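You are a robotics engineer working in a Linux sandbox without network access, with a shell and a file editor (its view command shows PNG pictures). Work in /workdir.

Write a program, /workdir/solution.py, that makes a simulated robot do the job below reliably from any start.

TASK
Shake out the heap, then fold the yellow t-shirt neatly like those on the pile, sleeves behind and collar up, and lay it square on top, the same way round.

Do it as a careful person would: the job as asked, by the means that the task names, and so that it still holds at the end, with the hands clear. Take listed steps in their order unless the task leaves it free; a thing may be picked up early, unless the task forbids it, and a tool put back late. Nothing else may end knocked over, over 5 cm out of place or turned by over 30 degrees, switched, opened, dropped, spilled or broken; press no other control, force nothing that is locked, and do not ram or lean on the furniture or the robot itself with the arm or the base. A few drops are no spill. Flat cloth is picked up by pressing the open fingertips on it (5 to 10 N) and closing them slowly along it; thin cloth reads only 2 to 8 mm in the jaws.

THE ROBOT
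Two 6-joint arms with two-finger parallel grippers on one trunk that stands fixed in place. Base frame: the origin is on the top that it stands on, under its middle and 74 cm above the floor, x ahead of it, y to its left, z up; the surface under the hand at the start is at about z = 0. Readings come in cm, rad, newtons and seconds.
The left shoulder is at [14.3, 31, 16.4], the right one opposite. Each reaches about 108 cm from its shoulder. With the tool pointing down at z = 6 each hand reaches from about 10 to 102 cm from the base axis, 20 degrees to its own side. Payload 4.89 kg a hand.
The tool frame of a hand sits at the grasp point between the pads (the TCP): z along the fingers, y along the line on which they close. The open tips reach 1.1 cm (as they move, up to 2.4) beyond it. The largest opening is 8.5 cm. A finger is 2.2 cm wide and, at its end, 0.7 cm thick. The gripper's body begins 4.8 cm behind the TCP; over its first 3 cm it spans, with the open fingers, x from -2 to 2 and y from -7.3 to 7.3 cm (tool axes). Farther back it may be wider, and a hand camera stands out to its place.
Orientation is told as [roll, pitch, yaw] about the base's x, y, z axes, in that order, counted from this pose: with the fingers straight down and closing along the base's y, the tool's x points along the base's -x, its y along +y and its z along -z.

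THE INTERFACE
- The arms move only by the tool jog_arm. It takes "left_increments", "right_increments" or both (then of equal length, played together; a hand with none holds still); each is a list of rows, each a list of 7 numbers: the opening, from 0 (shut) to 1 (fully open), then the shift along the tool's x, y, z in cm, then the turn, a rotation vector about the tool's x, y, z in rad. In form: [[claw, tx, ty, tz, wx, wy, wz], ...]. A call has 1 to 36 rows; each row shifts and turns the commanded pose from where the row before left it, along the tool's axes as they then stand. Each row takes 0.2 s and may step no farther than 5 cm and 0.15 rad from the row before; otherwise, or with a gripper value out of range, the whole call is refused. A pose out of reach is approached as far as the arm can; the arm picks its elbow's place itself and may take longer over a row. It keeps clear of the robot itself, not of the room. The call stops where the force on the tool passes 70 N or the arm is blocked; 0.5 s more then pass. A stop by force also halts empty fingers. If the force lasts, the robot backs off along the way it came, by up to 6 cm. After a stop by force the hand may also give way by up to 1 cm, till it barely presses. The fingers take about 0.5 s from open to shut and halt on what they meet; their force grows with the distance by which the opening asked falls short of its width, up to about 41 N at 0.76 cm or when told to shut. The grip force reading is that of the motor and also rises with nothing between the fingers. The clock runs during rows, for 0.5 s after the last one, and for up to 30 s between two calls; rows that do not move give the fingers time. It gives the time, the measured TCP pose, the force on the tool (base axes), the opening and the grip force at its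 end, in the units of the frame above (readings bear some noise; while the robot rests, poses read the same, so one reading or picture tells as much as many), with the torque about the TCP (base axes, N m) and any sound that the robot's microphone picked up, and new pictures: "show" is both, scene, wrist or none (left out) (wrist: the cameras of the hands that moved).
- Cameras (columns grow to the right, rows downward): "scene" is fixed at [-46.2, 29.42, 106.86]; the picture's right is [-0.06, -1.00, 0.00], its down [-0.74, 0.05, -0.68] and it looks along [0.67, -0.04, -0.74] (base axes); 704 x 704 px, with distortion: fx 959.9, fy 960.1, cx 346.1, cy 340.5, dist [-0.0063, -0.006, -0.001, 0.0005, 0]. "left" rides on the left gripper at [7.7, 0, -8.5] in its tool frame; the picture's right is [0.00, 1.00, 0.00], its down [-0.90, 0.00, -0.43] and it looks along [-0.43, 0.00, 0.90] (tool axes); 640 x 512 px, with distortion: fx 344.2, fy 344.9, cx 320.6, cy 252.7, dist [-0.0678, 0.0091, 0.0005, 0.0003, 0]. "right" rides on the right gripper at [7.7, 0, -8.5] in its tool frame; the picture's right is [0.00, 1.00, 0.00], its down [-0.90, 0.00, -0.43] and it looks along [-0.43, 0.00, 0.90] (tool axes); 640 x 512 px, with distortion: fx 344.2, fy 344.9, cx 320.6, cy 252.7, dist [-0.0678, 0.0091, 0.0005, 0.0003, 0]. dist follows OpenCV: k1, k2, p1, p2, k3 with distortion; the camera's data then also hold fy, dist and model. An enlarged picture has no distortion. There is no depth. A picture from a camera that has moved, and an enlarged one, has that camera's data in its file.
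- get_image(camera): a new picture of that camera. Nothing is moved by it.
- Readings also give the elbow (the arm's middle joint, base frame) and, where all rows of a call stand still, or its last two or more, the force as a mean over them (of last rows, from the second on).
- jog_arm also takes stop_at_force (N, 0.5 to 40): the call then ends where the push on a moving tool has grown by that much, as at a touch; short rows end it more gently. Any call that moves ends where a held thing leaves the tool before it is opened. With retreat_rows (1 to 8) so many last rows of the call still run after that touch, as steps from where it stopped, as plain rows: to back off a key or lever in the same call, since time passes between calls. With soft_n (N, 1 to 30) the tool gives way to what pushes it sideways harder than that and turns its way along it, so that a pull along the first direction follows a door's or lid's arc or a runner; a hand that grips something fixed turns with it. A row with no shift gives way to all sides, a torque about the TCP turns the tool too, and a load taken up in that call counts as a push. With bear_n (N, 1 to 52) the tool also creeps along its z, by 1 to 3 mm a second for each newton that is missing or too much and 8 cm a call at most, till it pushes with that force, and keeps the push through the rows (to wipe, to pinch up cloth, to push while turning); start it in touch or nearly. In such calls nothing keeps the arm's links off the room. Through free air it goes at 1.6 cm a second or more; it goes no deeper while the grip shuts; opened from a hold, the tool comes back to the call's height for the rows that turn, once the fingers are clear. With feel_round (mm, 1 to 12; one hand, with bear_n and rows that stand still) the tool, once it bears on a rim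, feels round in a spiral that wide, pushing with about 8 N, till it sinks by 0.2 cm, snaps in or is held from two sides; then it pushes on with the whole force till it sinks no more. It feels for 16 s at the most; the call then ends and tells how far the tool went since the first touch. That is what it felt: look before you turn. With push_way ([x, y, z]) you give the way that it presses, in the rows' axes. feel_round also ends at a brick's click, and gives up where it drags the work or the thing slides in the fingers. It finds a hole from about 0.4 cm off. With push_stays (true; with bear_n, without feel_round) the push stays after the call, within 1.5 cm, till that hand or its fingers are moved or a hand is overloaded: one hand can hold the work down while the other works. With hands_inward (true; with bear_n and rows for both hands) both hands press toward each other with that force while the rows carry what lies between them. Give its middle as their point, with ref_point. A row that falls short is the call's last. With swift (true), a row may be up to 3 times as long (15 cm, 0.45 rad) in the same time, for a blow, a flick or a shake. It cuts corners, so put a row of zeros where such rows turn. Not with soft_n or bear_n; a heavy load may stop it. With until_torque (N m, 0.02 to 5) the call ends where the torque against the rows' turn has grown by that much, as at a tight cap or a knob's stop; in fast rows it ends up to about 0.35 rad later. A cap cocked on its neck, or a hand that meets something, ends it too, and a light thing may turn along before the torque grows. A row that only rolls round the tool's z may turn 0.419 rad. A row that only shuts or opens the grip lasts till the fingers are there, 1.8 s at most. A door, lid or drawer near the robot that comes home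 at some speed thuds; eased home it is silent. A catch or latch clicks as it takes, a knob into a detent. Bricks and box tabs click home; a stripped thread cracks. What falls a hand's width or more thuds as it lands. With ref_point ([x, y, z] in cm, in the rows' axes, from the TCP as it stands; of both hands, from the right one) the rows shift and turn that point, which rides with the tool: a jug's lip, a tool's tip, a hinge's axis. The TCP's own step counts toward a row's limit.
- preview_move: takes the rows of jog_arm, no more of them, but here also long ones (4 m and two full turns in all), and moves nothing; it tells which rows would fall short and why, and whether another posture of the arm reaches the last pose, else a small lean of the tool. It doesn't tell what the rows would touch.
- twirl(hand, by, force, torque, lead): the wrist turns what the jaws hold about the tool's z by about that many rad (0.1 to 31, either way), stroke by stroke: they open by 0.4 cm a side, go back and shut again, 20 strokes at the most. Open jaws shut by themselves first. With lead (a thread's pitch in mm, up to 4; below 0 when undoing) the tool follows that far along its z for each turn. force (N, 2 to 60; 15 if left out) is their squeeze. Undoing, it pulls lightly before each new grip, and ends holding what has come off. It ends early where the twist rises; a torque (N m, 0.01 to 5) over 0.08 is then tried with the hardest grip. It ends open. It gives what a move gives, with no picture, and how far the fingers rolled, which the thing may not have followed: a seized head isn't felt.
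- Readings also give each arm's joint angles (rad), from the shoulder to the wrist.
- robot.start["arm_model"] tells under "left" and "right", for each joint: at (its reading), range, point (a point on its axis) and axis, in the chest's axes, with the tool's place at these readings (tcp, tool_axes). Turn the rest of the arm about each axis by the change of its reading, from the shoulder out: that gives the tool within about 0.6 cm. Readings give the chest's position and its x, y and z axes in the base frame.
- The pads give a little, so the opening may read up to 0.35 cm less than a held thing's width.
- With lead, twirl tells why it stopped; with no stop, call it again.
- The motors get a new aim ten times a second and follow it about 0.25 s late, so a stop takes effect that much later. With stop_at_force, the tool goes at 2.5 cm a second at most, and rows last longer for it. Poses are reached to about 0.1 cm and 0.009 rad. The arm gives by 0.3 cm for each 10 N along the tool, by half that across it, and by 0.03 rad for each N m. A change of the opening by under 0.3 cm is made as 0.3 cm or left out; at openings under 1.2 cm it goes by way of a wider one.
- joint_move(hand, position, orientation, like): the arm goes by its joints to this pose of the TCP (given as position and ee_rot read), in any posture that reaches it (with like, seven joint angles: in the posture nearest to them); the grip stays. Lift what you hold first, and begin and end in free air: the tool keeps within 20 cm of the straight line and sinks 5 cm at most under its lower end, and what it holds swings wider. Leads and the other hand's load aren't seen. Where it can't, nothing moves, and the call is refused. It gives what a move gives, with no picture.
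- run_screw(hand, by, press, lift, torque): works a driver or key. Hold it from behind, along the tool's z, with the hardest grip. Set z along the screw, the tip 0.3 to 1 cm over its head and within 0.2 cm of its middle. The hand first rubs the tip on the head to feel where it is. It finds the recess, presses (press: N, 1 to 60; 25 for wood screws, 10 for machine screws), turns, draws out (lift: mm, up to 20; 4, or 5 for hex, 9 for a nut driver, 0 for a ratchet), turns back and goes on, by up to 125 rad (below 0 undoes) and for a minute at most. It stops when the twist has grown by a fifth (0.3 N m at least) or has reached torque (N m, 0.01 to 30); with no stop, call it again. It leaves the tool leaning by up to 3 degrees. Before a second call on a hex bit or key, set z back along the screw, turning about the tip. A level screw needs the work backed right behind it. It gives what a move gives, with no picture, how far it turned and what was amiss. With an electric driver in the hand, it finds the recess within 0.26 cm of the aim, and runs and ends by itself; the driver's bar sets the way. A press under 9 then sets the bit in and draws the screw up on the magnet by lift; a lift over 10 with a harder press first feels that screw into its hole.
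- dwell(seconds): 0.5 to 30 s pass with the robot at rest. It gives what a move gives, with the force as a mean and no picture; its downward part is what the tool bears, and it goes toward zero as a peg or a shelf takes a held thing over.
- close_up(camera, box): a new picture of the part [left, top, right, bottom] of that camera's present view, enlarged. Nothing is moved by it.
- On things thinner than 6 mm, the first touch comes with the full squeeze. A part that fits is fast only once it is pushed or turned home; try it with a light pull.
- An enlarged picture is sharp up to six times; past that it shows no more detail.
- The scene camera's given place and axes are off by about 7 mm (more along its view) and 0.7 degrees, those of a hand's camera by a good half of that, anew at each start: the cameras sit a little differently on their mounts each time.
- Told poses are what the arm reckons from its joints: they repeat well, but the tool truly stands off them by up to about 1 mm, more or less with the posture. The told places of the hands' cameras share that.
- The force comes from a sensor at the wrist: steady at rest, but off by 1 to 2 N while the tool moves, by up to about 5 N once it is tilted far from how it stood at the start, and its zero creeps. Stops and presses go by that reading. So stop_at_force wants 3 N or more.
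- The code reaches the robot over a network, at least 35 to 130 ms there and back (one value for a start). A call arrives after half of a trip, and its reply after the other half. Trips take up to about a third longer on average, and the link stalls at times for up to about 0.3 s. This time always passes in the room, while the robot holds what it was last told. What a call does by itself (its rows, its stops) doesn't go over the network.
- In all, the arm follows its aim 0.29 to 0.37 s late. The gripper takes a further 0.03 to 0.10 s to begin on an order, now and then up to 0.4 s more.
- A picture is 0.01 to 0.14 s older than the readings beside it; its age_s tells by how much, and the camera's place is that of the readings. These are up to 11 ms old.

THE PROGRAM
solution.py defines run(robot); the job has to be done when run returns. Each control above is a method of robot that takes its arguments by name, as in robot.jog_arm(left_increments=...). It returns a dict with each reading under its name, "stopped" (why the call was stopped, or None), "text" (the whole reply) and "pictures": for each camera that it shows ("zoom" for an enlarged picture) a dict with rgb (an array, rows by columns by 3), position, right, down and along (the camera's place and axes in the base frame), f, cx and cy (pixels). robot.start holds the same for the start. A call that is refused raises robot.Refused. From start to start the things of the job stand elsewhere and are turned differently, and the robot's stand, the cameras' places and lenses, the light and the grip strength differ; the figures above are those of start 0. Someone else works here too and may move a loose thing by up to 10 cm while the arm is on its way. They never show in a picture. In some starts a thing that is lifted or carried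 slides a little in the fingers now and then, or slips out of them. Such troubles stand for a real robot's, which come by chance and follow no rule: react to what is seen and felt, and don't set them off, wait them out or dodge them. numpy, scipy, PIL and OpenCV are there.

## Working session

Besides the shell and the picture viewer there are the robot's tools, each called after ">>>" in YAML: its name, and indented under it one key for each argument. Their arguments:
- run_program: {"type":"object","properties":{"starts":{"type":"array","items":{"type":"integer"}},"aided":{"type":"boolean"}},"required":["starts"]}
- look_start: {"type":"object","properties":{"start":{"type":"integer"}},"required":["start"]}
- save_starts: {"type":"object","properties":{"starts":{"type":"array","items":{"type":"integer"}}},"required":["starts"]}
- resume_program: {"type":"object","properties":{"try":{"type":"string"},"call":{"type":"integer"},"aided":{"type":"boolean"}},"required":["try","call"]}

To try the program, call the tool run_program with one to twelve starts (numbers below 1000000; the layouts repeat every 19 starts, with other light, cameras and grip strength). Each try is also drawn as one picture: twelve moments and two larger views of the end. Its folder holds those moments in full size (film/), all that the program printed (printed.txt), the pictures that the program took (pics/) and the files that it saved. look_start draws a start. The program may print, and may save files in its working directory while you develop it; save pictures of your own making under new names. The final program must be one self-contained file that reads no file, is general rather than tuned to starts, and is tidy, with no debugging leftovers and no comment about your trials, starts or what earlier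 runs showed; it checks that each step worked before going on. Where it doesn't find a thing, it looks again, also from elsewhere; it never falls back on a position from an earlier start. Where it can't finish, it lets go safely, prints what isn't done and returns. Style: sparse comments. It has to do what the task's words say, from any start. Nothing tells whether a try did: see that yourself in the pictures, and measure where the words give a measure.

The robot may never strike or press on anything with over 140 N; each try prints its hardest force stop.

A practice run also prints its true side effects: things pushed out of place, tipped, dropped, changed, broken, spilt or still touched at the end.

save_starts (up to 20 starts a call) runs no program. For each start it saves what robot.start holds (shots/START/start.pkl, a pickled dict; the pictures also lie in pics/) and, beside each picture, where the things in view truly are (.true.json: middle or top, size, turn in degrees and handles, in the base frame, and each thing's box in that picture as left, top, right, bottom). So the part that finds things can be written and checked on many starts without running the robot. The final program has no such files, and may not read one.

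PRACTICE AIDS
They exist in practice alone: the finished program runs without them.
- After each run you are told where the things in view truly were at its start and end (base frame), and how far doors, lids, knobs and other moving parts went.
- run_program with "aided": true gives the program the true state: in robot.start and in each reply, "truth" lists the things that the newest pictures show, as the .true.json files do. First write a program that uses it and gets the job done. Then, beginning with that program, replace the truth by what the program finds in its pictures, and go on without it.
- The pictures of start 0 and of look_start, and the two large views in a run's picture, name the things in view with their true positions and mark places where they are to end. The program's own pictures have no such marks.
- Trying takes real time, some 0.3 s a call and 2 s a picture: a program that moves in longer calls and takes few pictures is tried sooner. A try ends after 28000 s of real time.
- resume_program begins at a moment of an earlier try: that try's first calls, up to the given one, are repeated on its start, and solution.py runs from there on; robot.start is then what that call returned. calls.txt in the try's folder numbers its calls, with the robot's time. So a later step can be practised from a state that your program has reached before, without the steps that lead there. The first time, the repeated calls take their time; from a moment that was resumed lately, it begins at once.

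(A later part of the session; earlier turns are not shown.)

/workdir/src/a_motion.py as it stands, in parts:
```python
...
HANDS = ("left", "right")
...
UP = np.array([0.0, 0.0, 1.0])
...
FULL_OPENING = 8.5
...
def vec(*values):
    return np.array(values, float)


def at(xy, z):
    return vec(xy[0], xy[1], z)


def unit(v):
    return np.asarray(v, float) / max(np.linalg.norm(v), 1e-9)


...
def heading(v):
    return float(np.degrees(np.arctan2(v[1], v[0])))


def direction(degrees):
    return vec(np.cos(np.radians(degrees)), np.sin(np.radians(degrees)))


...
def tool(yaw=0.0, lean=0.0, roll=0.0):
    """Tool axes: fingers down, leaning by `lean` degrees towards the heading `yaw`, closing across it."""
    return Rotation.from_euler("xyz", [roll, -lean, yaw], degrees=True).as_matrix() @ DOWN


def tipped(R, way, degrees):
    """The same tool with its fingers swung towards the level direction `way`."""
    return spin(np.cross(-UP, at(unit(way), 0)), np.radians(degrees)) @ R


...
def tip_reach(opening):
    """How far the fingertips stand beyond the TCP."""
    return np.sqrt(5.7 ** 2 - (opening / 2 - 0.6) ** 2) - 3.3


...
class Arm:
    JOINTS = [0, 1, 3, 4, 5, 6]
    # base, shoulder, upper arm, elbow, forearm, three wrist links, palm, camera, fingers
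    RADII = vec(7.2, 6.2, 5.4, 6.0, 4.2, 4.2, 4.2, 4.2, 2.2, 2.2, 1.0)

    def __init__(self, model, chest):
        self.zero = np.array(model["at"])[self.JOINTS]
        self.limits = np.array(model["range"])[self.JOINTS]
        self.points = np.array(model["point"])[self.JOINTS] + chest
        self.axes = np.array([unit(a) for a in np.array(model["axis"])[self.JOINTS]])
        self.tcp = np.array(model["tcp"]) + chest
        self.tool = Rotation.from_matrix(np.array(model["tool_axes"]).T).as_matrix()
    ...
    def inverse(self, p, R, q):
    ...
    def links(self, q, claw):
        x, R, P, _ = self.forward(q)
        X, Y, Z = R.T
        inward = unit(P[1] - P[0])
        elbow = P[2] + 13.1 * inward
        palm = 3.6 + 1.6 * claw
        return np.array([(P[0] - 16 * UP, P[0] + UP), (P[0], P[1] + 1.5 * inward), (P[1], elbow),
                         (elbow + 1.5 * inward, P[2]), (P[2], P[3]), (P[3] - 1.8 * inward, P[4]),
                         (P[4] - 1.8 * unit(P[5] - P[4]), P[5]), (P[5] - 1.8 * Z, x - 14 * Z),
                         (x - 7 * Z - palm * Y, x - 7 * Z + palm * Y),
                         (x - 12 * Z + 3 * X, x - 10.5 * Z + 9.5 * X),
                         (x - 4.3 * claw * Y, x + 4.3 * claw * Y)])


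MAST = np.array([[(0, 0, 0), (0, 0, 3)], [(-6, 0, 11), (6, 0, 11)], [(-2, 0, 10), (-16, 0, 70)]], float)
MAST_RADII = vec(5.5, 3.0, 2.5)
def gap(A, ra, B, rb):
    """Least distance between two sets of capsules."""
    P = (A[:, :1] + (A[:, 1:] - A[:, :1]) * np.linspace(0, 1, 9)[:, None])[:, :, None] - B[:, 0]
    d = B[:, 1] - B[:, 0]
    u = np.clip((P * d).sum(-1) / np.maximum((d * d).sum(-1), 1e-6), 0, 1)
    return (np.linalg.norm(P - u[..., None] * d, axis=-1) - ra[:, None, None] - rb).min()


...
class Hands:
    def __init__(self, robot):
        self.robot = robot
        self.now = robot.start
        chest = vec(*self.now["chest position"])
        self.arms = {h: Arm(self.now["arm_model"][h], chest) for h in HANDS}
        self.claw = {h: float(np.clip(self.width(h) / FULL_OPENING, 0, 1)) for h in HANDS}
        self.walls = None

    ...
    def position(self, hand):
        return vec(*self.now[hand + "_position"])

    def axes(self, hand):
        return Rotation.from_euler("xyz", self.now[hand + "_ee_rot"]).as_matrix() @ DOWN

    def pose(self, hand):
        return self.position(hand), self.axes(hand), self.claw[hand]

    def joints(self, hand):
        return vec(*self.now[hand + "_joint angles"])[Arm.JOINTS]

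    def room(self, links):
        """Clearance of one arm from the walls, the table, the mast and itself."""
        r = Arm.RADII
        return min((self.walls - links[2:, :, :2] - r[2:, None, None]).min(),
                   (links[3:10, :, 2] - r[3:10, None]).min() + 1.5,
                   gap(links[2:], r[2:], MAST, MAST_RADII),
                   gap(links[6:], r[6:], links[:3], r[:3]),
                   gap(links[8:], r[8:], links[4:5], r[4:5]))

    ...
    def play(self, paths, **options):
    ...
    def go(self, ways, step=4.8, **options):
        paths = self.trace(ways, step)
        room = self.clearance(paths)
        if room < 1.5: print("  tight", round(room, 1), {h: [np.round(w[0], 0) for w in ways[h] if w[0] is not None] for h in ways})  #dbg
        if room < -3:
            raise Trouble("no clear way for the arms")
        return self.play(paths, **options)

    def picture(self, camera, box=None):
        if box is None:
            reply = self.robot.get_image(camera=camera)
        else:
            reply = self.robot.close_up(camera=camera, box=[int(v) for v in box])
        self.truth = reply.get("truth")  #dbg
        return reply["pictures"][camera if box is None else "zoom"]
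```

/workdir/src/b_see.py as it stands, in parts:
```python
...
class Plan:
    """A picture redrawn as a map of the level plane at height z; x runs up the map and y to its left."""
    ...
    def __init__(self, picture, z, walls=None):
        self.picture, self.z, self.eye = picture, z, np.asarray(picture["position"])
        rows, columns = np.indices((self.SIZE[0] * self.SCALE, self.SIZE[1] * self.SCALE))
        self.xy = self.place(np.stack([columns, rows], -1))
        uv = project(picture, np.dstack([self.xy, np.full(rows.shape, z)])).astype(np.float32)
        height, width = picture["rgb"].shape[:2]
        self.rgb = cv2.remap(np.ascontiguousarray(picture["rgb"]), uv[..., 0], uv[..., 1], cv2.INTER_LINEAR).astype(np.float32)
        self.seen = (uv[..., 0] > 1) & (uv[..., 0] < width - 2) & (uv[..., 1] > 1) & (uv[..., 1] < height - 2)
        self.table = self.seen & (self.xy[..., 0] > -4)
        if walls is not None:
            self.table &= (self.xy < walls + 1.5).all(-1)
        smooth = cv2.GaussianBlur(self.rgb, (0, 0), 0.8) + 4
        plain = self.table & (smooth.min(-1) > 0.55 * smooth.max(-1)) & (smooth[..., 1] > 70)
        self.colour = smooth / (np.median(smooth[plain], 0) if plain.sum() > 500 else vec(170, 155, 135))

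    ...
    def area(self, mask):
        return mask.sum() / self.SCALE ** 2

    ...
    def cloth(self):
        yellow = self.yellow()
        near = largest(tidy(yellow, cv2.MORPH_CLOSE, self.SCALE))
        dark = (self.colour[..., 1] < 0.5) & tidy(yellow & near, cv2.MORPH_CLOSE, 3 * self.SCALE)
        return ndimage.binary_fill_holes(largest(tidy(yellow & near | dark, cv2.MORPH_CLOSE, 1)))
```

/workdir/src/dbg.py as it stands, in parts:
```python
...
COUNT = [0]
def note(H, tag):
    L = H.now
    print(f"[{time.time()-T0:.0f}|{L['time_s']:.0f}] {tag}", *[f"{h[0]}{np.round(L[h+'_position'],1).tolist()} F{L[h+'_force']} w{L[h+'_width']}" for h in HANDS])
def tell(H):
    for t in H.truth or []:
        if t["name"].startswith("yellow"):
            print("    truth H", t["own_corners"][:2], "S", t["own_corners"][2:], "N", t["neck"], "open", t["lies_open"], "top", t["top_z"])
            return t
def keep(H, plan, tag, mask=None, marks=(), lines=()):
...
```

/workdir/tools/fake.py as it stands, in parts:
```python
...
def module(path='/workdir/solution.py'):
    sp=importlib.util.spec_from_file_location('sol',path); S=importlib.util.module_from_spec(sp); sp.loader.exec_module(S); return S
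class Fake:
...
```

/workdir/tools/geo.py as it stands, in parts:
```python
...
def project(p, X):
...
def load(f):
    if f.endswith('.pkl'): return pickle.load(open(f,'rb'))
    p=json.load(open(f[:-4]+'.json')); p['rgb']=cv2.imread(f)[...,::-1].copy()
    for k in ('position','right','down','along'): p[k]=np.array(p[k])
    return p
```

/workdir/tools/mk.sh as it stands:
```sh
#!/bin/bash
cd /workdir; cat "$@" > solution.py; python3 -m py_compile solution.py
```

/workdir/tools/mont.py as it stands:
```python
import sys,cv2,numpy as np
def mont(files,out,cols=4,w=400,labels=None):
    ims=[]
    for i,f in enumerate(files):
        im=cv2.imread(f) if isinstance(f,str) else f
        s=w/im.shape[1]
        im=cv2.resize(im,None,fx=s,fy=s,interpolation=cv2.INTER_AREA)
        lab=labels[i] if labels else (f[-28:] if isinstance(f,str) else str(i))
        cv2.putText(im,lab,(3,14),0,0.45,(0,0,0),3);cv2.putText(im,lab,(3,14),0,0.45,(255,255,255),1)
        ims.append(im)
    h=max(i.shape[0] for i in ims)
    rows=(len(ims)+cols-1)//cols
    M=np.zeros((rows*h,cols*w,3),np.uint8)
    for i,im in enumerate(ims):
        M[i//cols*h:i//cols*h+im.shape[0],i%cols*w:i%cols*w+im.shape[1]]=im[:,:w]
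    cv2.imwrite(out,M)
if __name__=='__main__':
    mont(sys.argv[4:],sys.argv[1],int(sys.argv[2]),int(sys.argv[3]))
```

View /workdir/view/m.png

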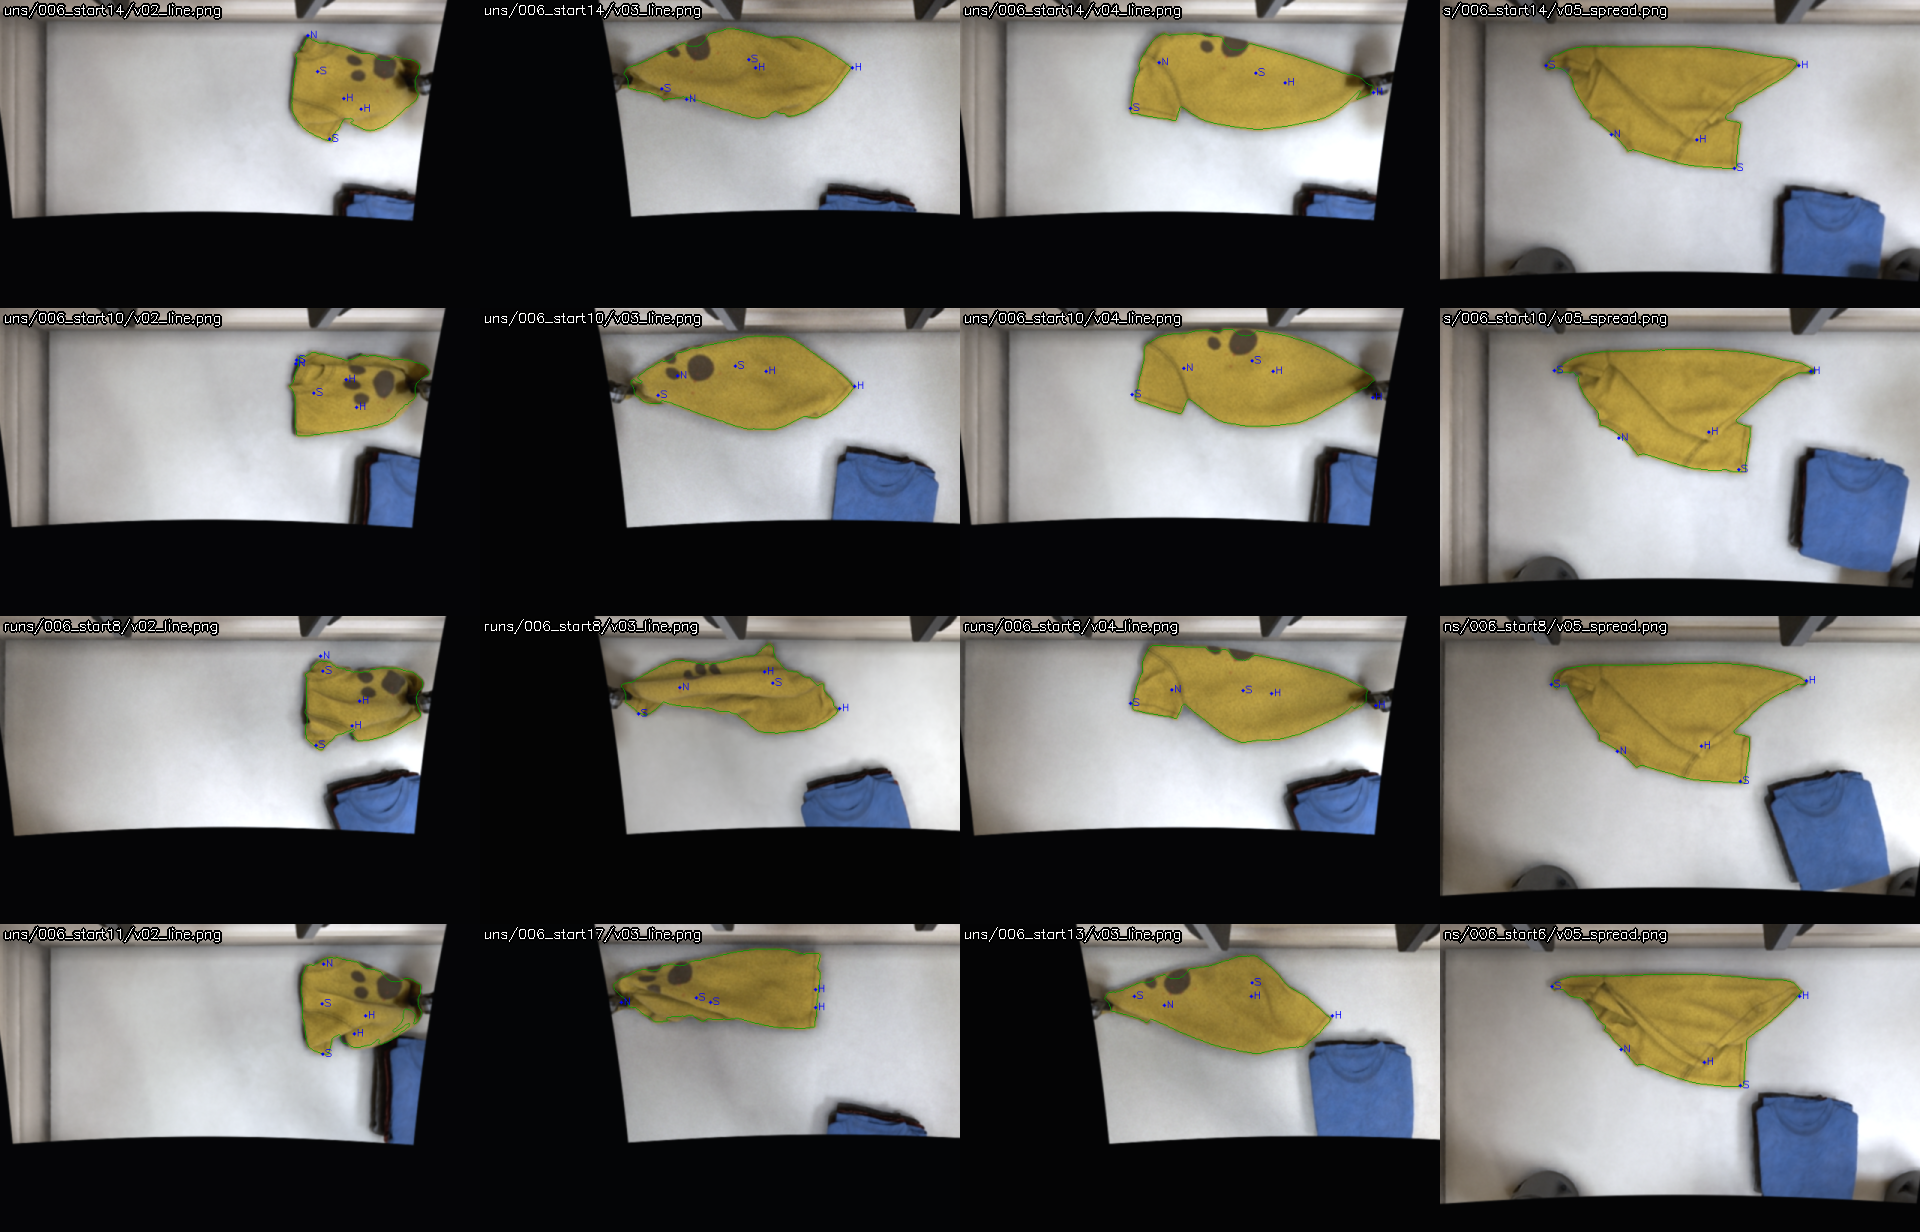

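View /workdir/view/m2.png

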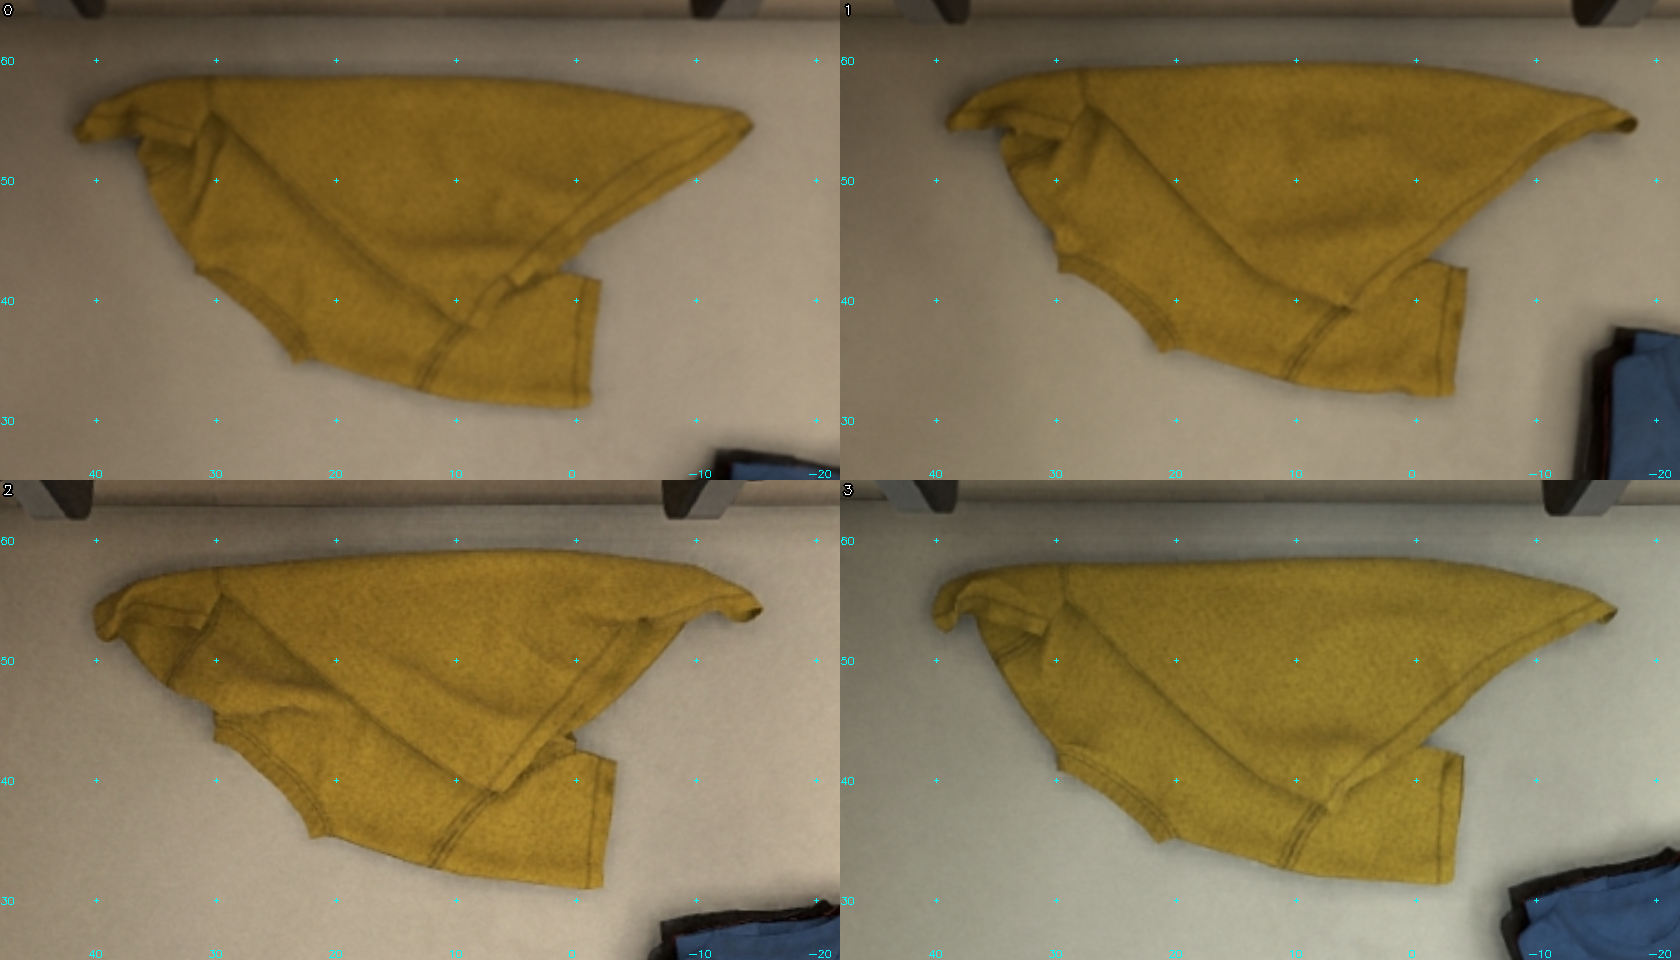

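```bash
cd /workdir; cat > /tmp/a.py <<'E'
import sys; sys.path.insert(0,'/workdir/tools')
from geo import *; from mont import mont
# project views on the vertical plane y = left wall, to see the far wall's profile in the corner
def vert(p,y,x0=50,x1=80,z0=-5,z1=30,res=16):
    xs=x0+np.arange(int((x1-x0)*res))/res; zs=z1-np.arange(int((z1-z0)*res))/res
    X=np.stack(np.broadcast_arrays(xs[None,:],float(y),zs[:,None]),-1)
    uv=np.nan_to_num(project(p,X),nan=-1e4).astype(np.float32)
    im=cv2.remap(np.ascontiguousarray(p['rgb'][...,::-1]),uv[...,0],uv[...,1],cv2.INTER_CUBIC)
    im=cv2.convertScaleAbs(im,alpha=1.6)
    for x in range(x0,x1,5):
        cv2.putText(im,str(x),(int((x-x0)*res),im.shape[0]-3),0,0.4,(255,255,0))
        for z in range(z0,z1,5):
            cv2.drawMarker(im,(int((x-x0)*res),int((z1-z)*res)),(255,0,0),cv2.MARKER_CROSS,5)
            if x==x0: cv2.putText(im,str(z),(3,int((z1-z)*res)),0,0.4,(255,255,0))
    return im
ims=[vert(load('runs/004_start14/c.pkl'),55.5),vert(load('shots/12/pics/000_scene.png'),55.5),vert(load('shots/14/pics/000_scene.png'),55.5)]
ims.append(cv2.imread('shots/4/pics/000_scene.png'))
mont(ims,'view/m2.png',4,480)
E
python3 /tmp/a.py; cat runs/006_start11/calls.txt | head -16 | tr '\n' ';'; ls runs/006_start11/film;  python3 tools/mont.py view/m.png 3 600 runs/006_start11/film/0[3-4]*.png runs/006_start14/film/0[6]*.png
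```

```text
1 2.4 s jog_arm;2 2.5 s get_image;3 4.2 s jog_arm;4 7.1 s jog_arm;5 9.9 s jog_arm;6 13.6 s jog_arm;7 15.3 s jog_arm;8 20.1 s jog_arm;9 22.4 s jog_arm;10 22.5 s get_image;11 26.5 s jog_arm;12 27.6 s jog_arm;13 31.1 s jog_arm;14 34.0 s jog_arm;15 38.2 s jog_arm;16 40.0 s jog_arm;00_0s.png
01_7s.png
02_20s.png
03_27s.png
04_40s.png
05_47s.png
06_59s.png
07_65s.png
08_81s.png
09_87s.png
10_96s.png
11_99s.png
```

View /workdir/view/m2.png

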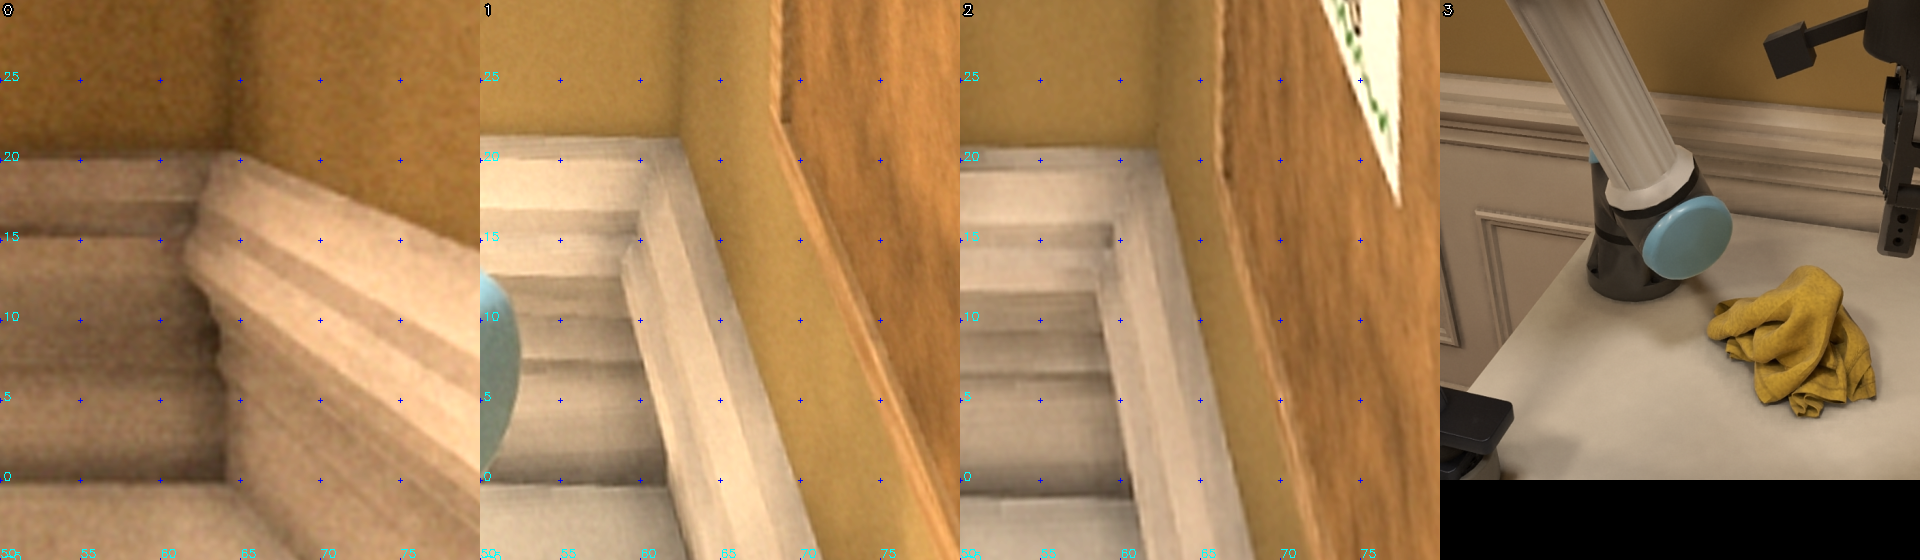

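View /workdir/view/m.png

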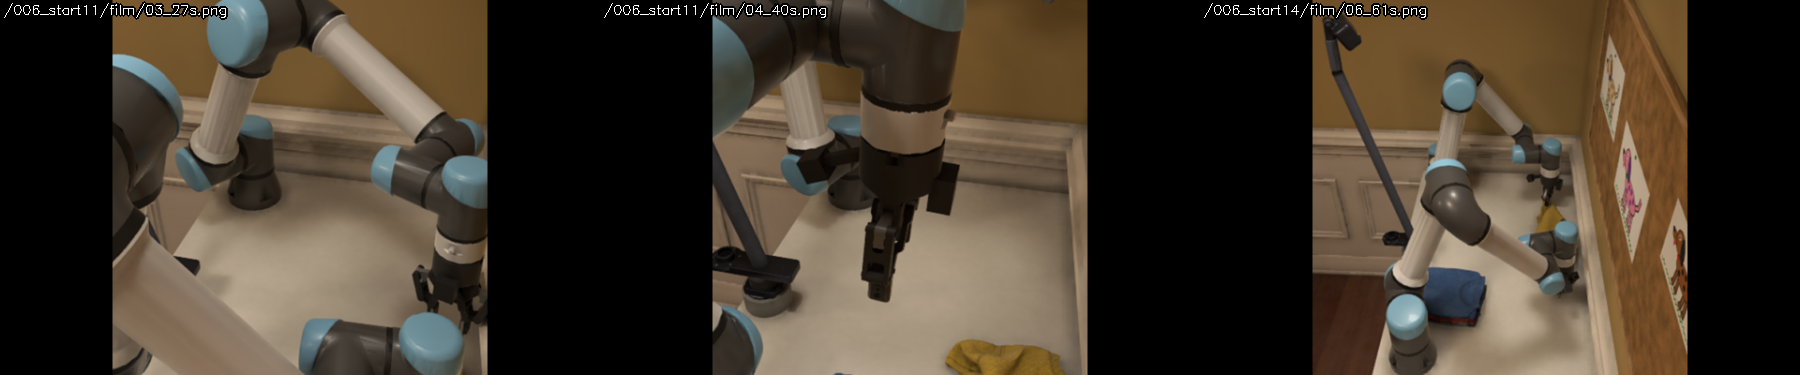

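```bash
cd /workdir; for s in 14 6; do awk '{printf "%d:%.1f%s ", $1, $2-p, ($4=="jog_arm"?"":"*"); p=$2}' runs/006_start$s/calls.txt; echo; done; grep -a pinched runs/006_start13/printed.txt | cut -c1-150
```

```text
1:2.0 2:0.1* 3:2.0 4:3.4 5:3.0 6:3.8 7:1.8 8:4.8 9:2.2 10:0.1* 11:3.1 12:1.4 13:4.6 14:3.0 15:3.5 16:1.8 17:5.0 18:2.0 19:0.2* 20:3.6 21:1.6 22:8.2 23:3.5 24:4.0 25:1.8 26:4.8 27:2.2 28:0.2* 29:2.6 30:1.5 31:4.2 32:3.0 33:1.4 34:1.4 35:1.4 36:1.8 37:0.2* 38:3.8 39:1.6 40:3.4 41:0.2* 
1:3.2 2:0.0* 3:2.0 4:4.1 5:5.7 6:3.7 7:1.7 8:4.7 9:2.9 10:0.0* 11:3.4 12:1.2 13:8.1 14:2.9 15:3.2 16:1.7 17:4.6 18:2.1 19:0.0* 20:2.8 21:1.2 22:13.1 23:3.5 24:3.2 25:1.7 26:4.7 27:2.9 28:0.1* 29:3.2 30:1.2 31:3.7 32:2.9 33:1.3 34:1.3 35:1.2 36:1.7 37:0.1* 38:3.4 39:1.1 40:3.3 41:0.1* 
[432|33] pinched l[44.0, -4.9, 2.7] F[0.5, -0.4, 6.7] w0.45 r[51.2, -26.0, 3.6] F[-0.7, 1.3, 2.2] w0.45
[805|59] pinched l[50.9, 31.8, 3.5] F[0.0, -1.5, 1.8] w0.4 r[47.5, -14.8, 2.7] F[-1.2, 0.8, 7.7] w0.0
[979|83] pinched l[49.6, 31.5, 2.7] F[2.1, 0.6, 7.2] w0.47 r[51.2, -25.7, 3.3] F[0.5, 0.4, 0.7] w0.0
```

```bash
cd /workdir; python3 - <<'E'
s=open('src/a_motion.py').read()
s=s.replace('''three wrist links, palm, camera, fingers
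    RADII = vec(7.2, 6.2, 5.4, 6.0, 4.2, 4.2, 4.2, 4.2, 2.2, 2.2, 1.0)''','''three wrist links, palm, camera, sensor box, fingers
    RADII = vec(7.2, 6.2, 5.4, 6.0, 4.2, 4.2, 4.2, 4.2, 2.2, 2.2, 2.0, 1.0)''')
s=s.replace('''                         (x - 4.3 * claw * Y''','''                         (x - 9.5 * Z - 4.5 * X, x - 13 * Z - 4.5 * X),
                         (x - 4.3 * claw * Y''')
s=s.replace('''        return min((self.walls - links[2:, :, :2] - r[2:, None, None]).min(),
                   (links[3:10, :, 2] - r[3:10, None]).min() + 1.5,''','''        rails = np.array([[(self.walls[0] + 1, -90, 14), (self.walls[0] + 1, 90, 14)],
                          [(-50, self.walls[1] + 2.5, 14), (90, self.walls[1] + 2.5, 14)]])
        return min((self.walls + (-1, 1.5) - links[2:, :, :2] - r[2:, None, None]).min(),
                   gap(links[2:], r[2:], rails, vec(4, 4)),
                   (links[3:11, :, 2] - r[3:11, None]).min() + 1.5,''')
s=s.replace('''        self.now = robot.start
''','''        self.now = robot.start
        if "arm_model" not in self.now:  #dbg
            self.now = dict(self.now, arm_model=pickle.load(open("/workdir/shots/14/start.pkl", "rb"))["arm_model"])  #dbg
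''')
open('src/a_motion.py','w').write(s)
s=open('src/b_see.py').read()
s=s.replace("(self.xy < walls + 1.5)","(self.xy < walls + 2)")
open('src/b_see.py','w').write(s)
E
cat > src/ex.py <<'E'


def pinch(H, grips, opening=4.5, force=7, rows=6):
    c = opening / FULL_OPENING
    H.go({h: [(at(p, tip_reach(opening) + z), R, c)] for h, (p, R, z) in grips.items()}, step=3.5)
    t = H.now["time_s"]
    seq = [1] * 4 + list(np.linspace(1, 0, rows + 1)[1:]) + [0, 0]
    H.play({h: [(H.position(h) + H.axes(h)[:, 0] * 0.06 * (i % 2), H.axes(h), c * k) for i, k in enumerate(seq)] for h in grips}, bear_n=force)
    note(H, "pinched in %.1f" % (H.now["time_s"] - t))

def shake(H, hands, d, n=2):
    H.play({h: [(H.position(h) + d * k, H.axes(h), 0) for k in [1, 0] * n + [0]] for h in hands}, swift=True)

def view(H, h, tag):
    P = Plan(H.picture(h), 1.0, H.walls); m = P.cloth()
    keep(H, P, tag, m); tell(H); print("    area", round(P.area(m)))
    return P, m

def snap(H, cam, tag, box=None):
    COUNT[0] += 1
    p = H.picture(cam, box); name = f"v{COUNT[0]:02d}_{tag}"
    cv2.imwrite(name + ".png", p["rgb"][..., ::-1]); pickle.dump(p, open(name + ".pkl", "wb"))

PARK = {"left": (vec(32, 32, 58), tool(-20, 5), 1.0), "right": (vec(35, -30, 45), tool(0, -5), 1.0)}
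LOOK = (vec(42, 17, 54), tool(0, -12), 1.0)
def look(H, tag, opening=0.4):
    H.play({h: [(*H.pose(h)[:2], max(opening, H.claw[h]))] for h in HANDS})
    H.go({"left": [(H.position("left") + 8 * UP,), (vec(38, 28, 30), tool(0, -12)), LOOK], "right": [(H.position("right") + 8 * UP,), (vec(38, -10, 30), tool(0, -5)), PARK["right"]]})
    return view(H, "left", tag)
E
cat > src/e5.py <<'E'

def run(robot):
    H = Hands(robot); H.walls = vec(64, 55.5)
    eL, nL = vec(46.7, 33.4), unit(vec(0.45, -0.9))
    eR, nR = vec(33.9, 18.3), unit(vec(0.98, -0.2))
    gL, gR = eL + 1.3 * nL, eR + 2.6 * nR
    RL = tipped(tool(heading(nL) + 90), direction(heading(nL) + 90), 15); RR = tool(heading(nR) + 90)
    H.go({"left": [(at(gL, 25), RL, 0.53), (at(gL, 10),)], "right": [(vec(35, 0, 25), tool(40), 0.53), (at(gR, 10), RR)]})
    snap(H, "left", "pre"); snap(H, "right", "pre")
    pinch(H, {"left": (gL, RL, 0.9), "right": (gR, RR, 0.9)})
    snap(H, "left", "in"); snap(H, "right", "in")
    D = np.linalg.norm(gL - gR); print("D", D)
    def pair(x, z, lean, y=17):
        return {"left": (vec(x, y + D / 2, z), tipped(tool(70), (1, 0), lean)), "right": (vec(x, y - D / 2, z), tipped(tool(110), (1, 0), lean))}
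    H.go({h: [(at(H.position(h), 15),), pair(45, 52, 10)[h]] for h in HANDS}); note(H, "up")
    shake(H, HANDS, vec(0, 0, -8))
    snap(H, "scene", "hang"); tell(H)
    H.go({h: [pair(56, 46, 25)[h], pair(56, 41, 25)[h], pair(19, 3.5, -30)[h]] for h in HANDS}, step=4); note(H, "laid")
    snap(H, "scene", "laid")
    look(H, "flat")
E
cat > /tmp/f.py <<'E'
import sys,os,pickle; sys.path.insert(0,'/workdir/tools')
from fake import *
S=module(); os.makedirs('/tmp/fk',exist_ok=True); os.chdir('/tmp/fk')
def draw(F): return [([(20,18),(38,18),(38,36),(20,36)],1,(160,120,25))]
F=Fake(S,14,draw); H=S.Hands(F); H.walls=S.vec(64,55.5); H.go({"left":[S.LOOK],"right":[S.PARK["right"]]})
F.start=dict(F.st); S.run(F)
E
tools/mk.sh src/a_motion.py src/b_see.py src/dbg.py src/ex.py src/e5.py; python3 /tmp/f.py 2>&1 | cut -c1-220
```

```text
  tight -0.6 {'left': [array([47., 32., 25.]), array([47., 32., 10.])], 'right': [array([35.,  0., 25.]), array([36., 18., 10.])]}
  tight -0.6 {'left': [array([47., 32.,  3.])], 'right': [array([36., 18.,  3.])]}
[0|9] pinched in 3.0 l[47.2, 32.2, 3.0] F[0.0, 0.0, 0.0] w0.3 r[36.4, 17.7, 3.1] F[0.0, 0.0, 0.0] w0.3
D 18.066046243779724
  tight -1.3 {'left': [array([47., 32., 15.]), array([45., 26., 52.])], 'right': [array([36., 18., 15.]), array([45.,  8., 52.])]}
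[0|12] up l[45.0, 26.0, 52.0] F[0.0, 0.0, 0.0] w0.3 r[45.0, 8.0, 52.0] F[0.0, 0.0, 0.0] w0.3
  tight -0.5 {'left': [array([56., 26., 46.]), array([56., 26., 41.]), array([19., 26.,  4.])], 'right': [array([56.,  8., 46.]), array([56.,  8., 41.]), array([19.,  8.,  4.])]}
[0|19] laid l[19.0, 26.0, 3.5] F[0.0, 0.0, 0.0] w0.3 r[19.0, 8.0, 3.5] F[0.0, 0.0, 0.0] w0.3
  tight -0.5 {'left': [array([19., 26., 11.]), array([38., 28., 30.]), array([42., 17., 54.])], 'right': [array([19.,  8., 12.]), array([ 38., -10.,  30.]), array([ 35., -30.,  45.])]}
    area 327
```

```bash
cd /workdir; cat >> src/dbg.py <<'E'
def why(H, paths):
    q = {h: H.joints(h) for h in HANDS}; links = {h: H.arms[h].links(q[h], H.claw[h]) for h in HANDS}
    N = "base sh up el fore w1 w2 w3 palm cam box tips".split(); r = Arm.RADII; best = (99,)
    rails = np.array([[(H.walls[0] + 1, -90, 14), (H.walls[0] + 1, 90, 14)], [(-50, H.walls[1] + 2.5, 14), (90, H.walls[1] + 2.5, 14)]])
    for i in range(max(map(len, paths.values()))):
        for h, path in paths.items():
            p, R, c = path[min(i, len(path) - 1)]
            q[h], miss = H.arms[h].inverse(p, R, q[h]); L = links[h] = H.arms[h].links(q[h], c); w = (h, i, p.round(0).tolist())
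            if miss > 0.4: return ("reach", w, q[h].round(2))
            lim = H.arms[h].limits
            best = min(best, (2 + 20 * min((q[h] - lim[:, 0]).min(), (lim[:, 1] - q[h]).min(), q[h][2] - .15, abs(np.sin(q[h][4])) - .15), "joint", str(q[h].round(2)), w))
            for k in range(2, 12):
                best = min(best, ((H.walls + (-1, 1.5) - L[k, :, :2] - r[k]).min(), "wall", N[k], w), (gap(L[k:k+1], r[k:k+1], rails, vec(4, 4)), "rail", N[k], w), (gap(L[k:k+1], r[k:k+1], MAST, MAST_RADII), "mast", N[k], w))
                if 3 <= k < 11: best = min(best, ((L[k, :, 2] - r[k]).min() + 1.5, "table", N[k], w))
                if k >= 6: best = min(best, (gap(L[k:k+1], r[k:k+1], L[:3], r[:3]), "own", N[k], w))
                if k >= 8: best = min(best, (gap(L[k:k+1], r[k:k+1], L[4:5], r[4:5]), "ownfore", N[k], w))
        for a in range(12):
            if gap(links["left"][a:a+1], r[a:a+1], links["right"], r) - 1.5 < best[0]:
                for b in range(12):
                    best = min(best, (gap(links["left"][a:a+1], r[a:a+1], links["right"][b:b+1], r[b:b+1]) - 1.5, "arms", N[a] + "-" + N[b], w))
    return best[1:]
E
python3 - <<'E'
s=open('src/a_motion.py').read()
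i=s.index('        if room < 1.5: print'); j=s.index('\n',i)
s=s[:i]+'''        if room < 1.0: print("  tight", round(room, 1), why(self, paths) if self.robot.__class__.__name__ == "Fake" else "")  #dbg'''+s[j:]
open('src/a_motion.py','w').write(s)
s=open('src/e5.py').read()
s=s.replace("RL = tipped(tool(heading(nL) + 90), direction(heading(nL) + 90), 15)","RL = tipped(tool(heading(nL) - 90), direction(heading(nL) + 90), 15)")
s=s.replace("tipped(tool(70),","tipped(tool(-90),").replace("tipped(tool(110),","tipped(tool(90),")
open('src/e5.py','w').write(s)
E
tools/mk.sh src/a_motion.py src/b_see.py src/dbg.py src/ex.py src/e5.py; python3 /tmp/f.py 2>&1 | cut -c1-220
```

```text
[0|12] pinched in 3.0 l[47.3, 32.3, 3.1] F[0.0, 0.0, 0.0] w0.3 r[36.4, 17.7, 3.1] F[0.0, 0.0, 0.0] w0.3
D 18.066046243779724
[0|15] up l[45.0, 26.0, 52.0] F[0.0, 0.0, 0.0] w0.3 r[45.0, 8.0, 52.0] F[0.0, 0.0, 0.0] w0.3
[0|21] laid l[19.0, 26.0, 3.5] F[0.0, 0.0, 0.0] w0.3 r[19.0, 8.0, 3.5] F[0.0, 0.0, 0.0] w0.3
    area 327
```

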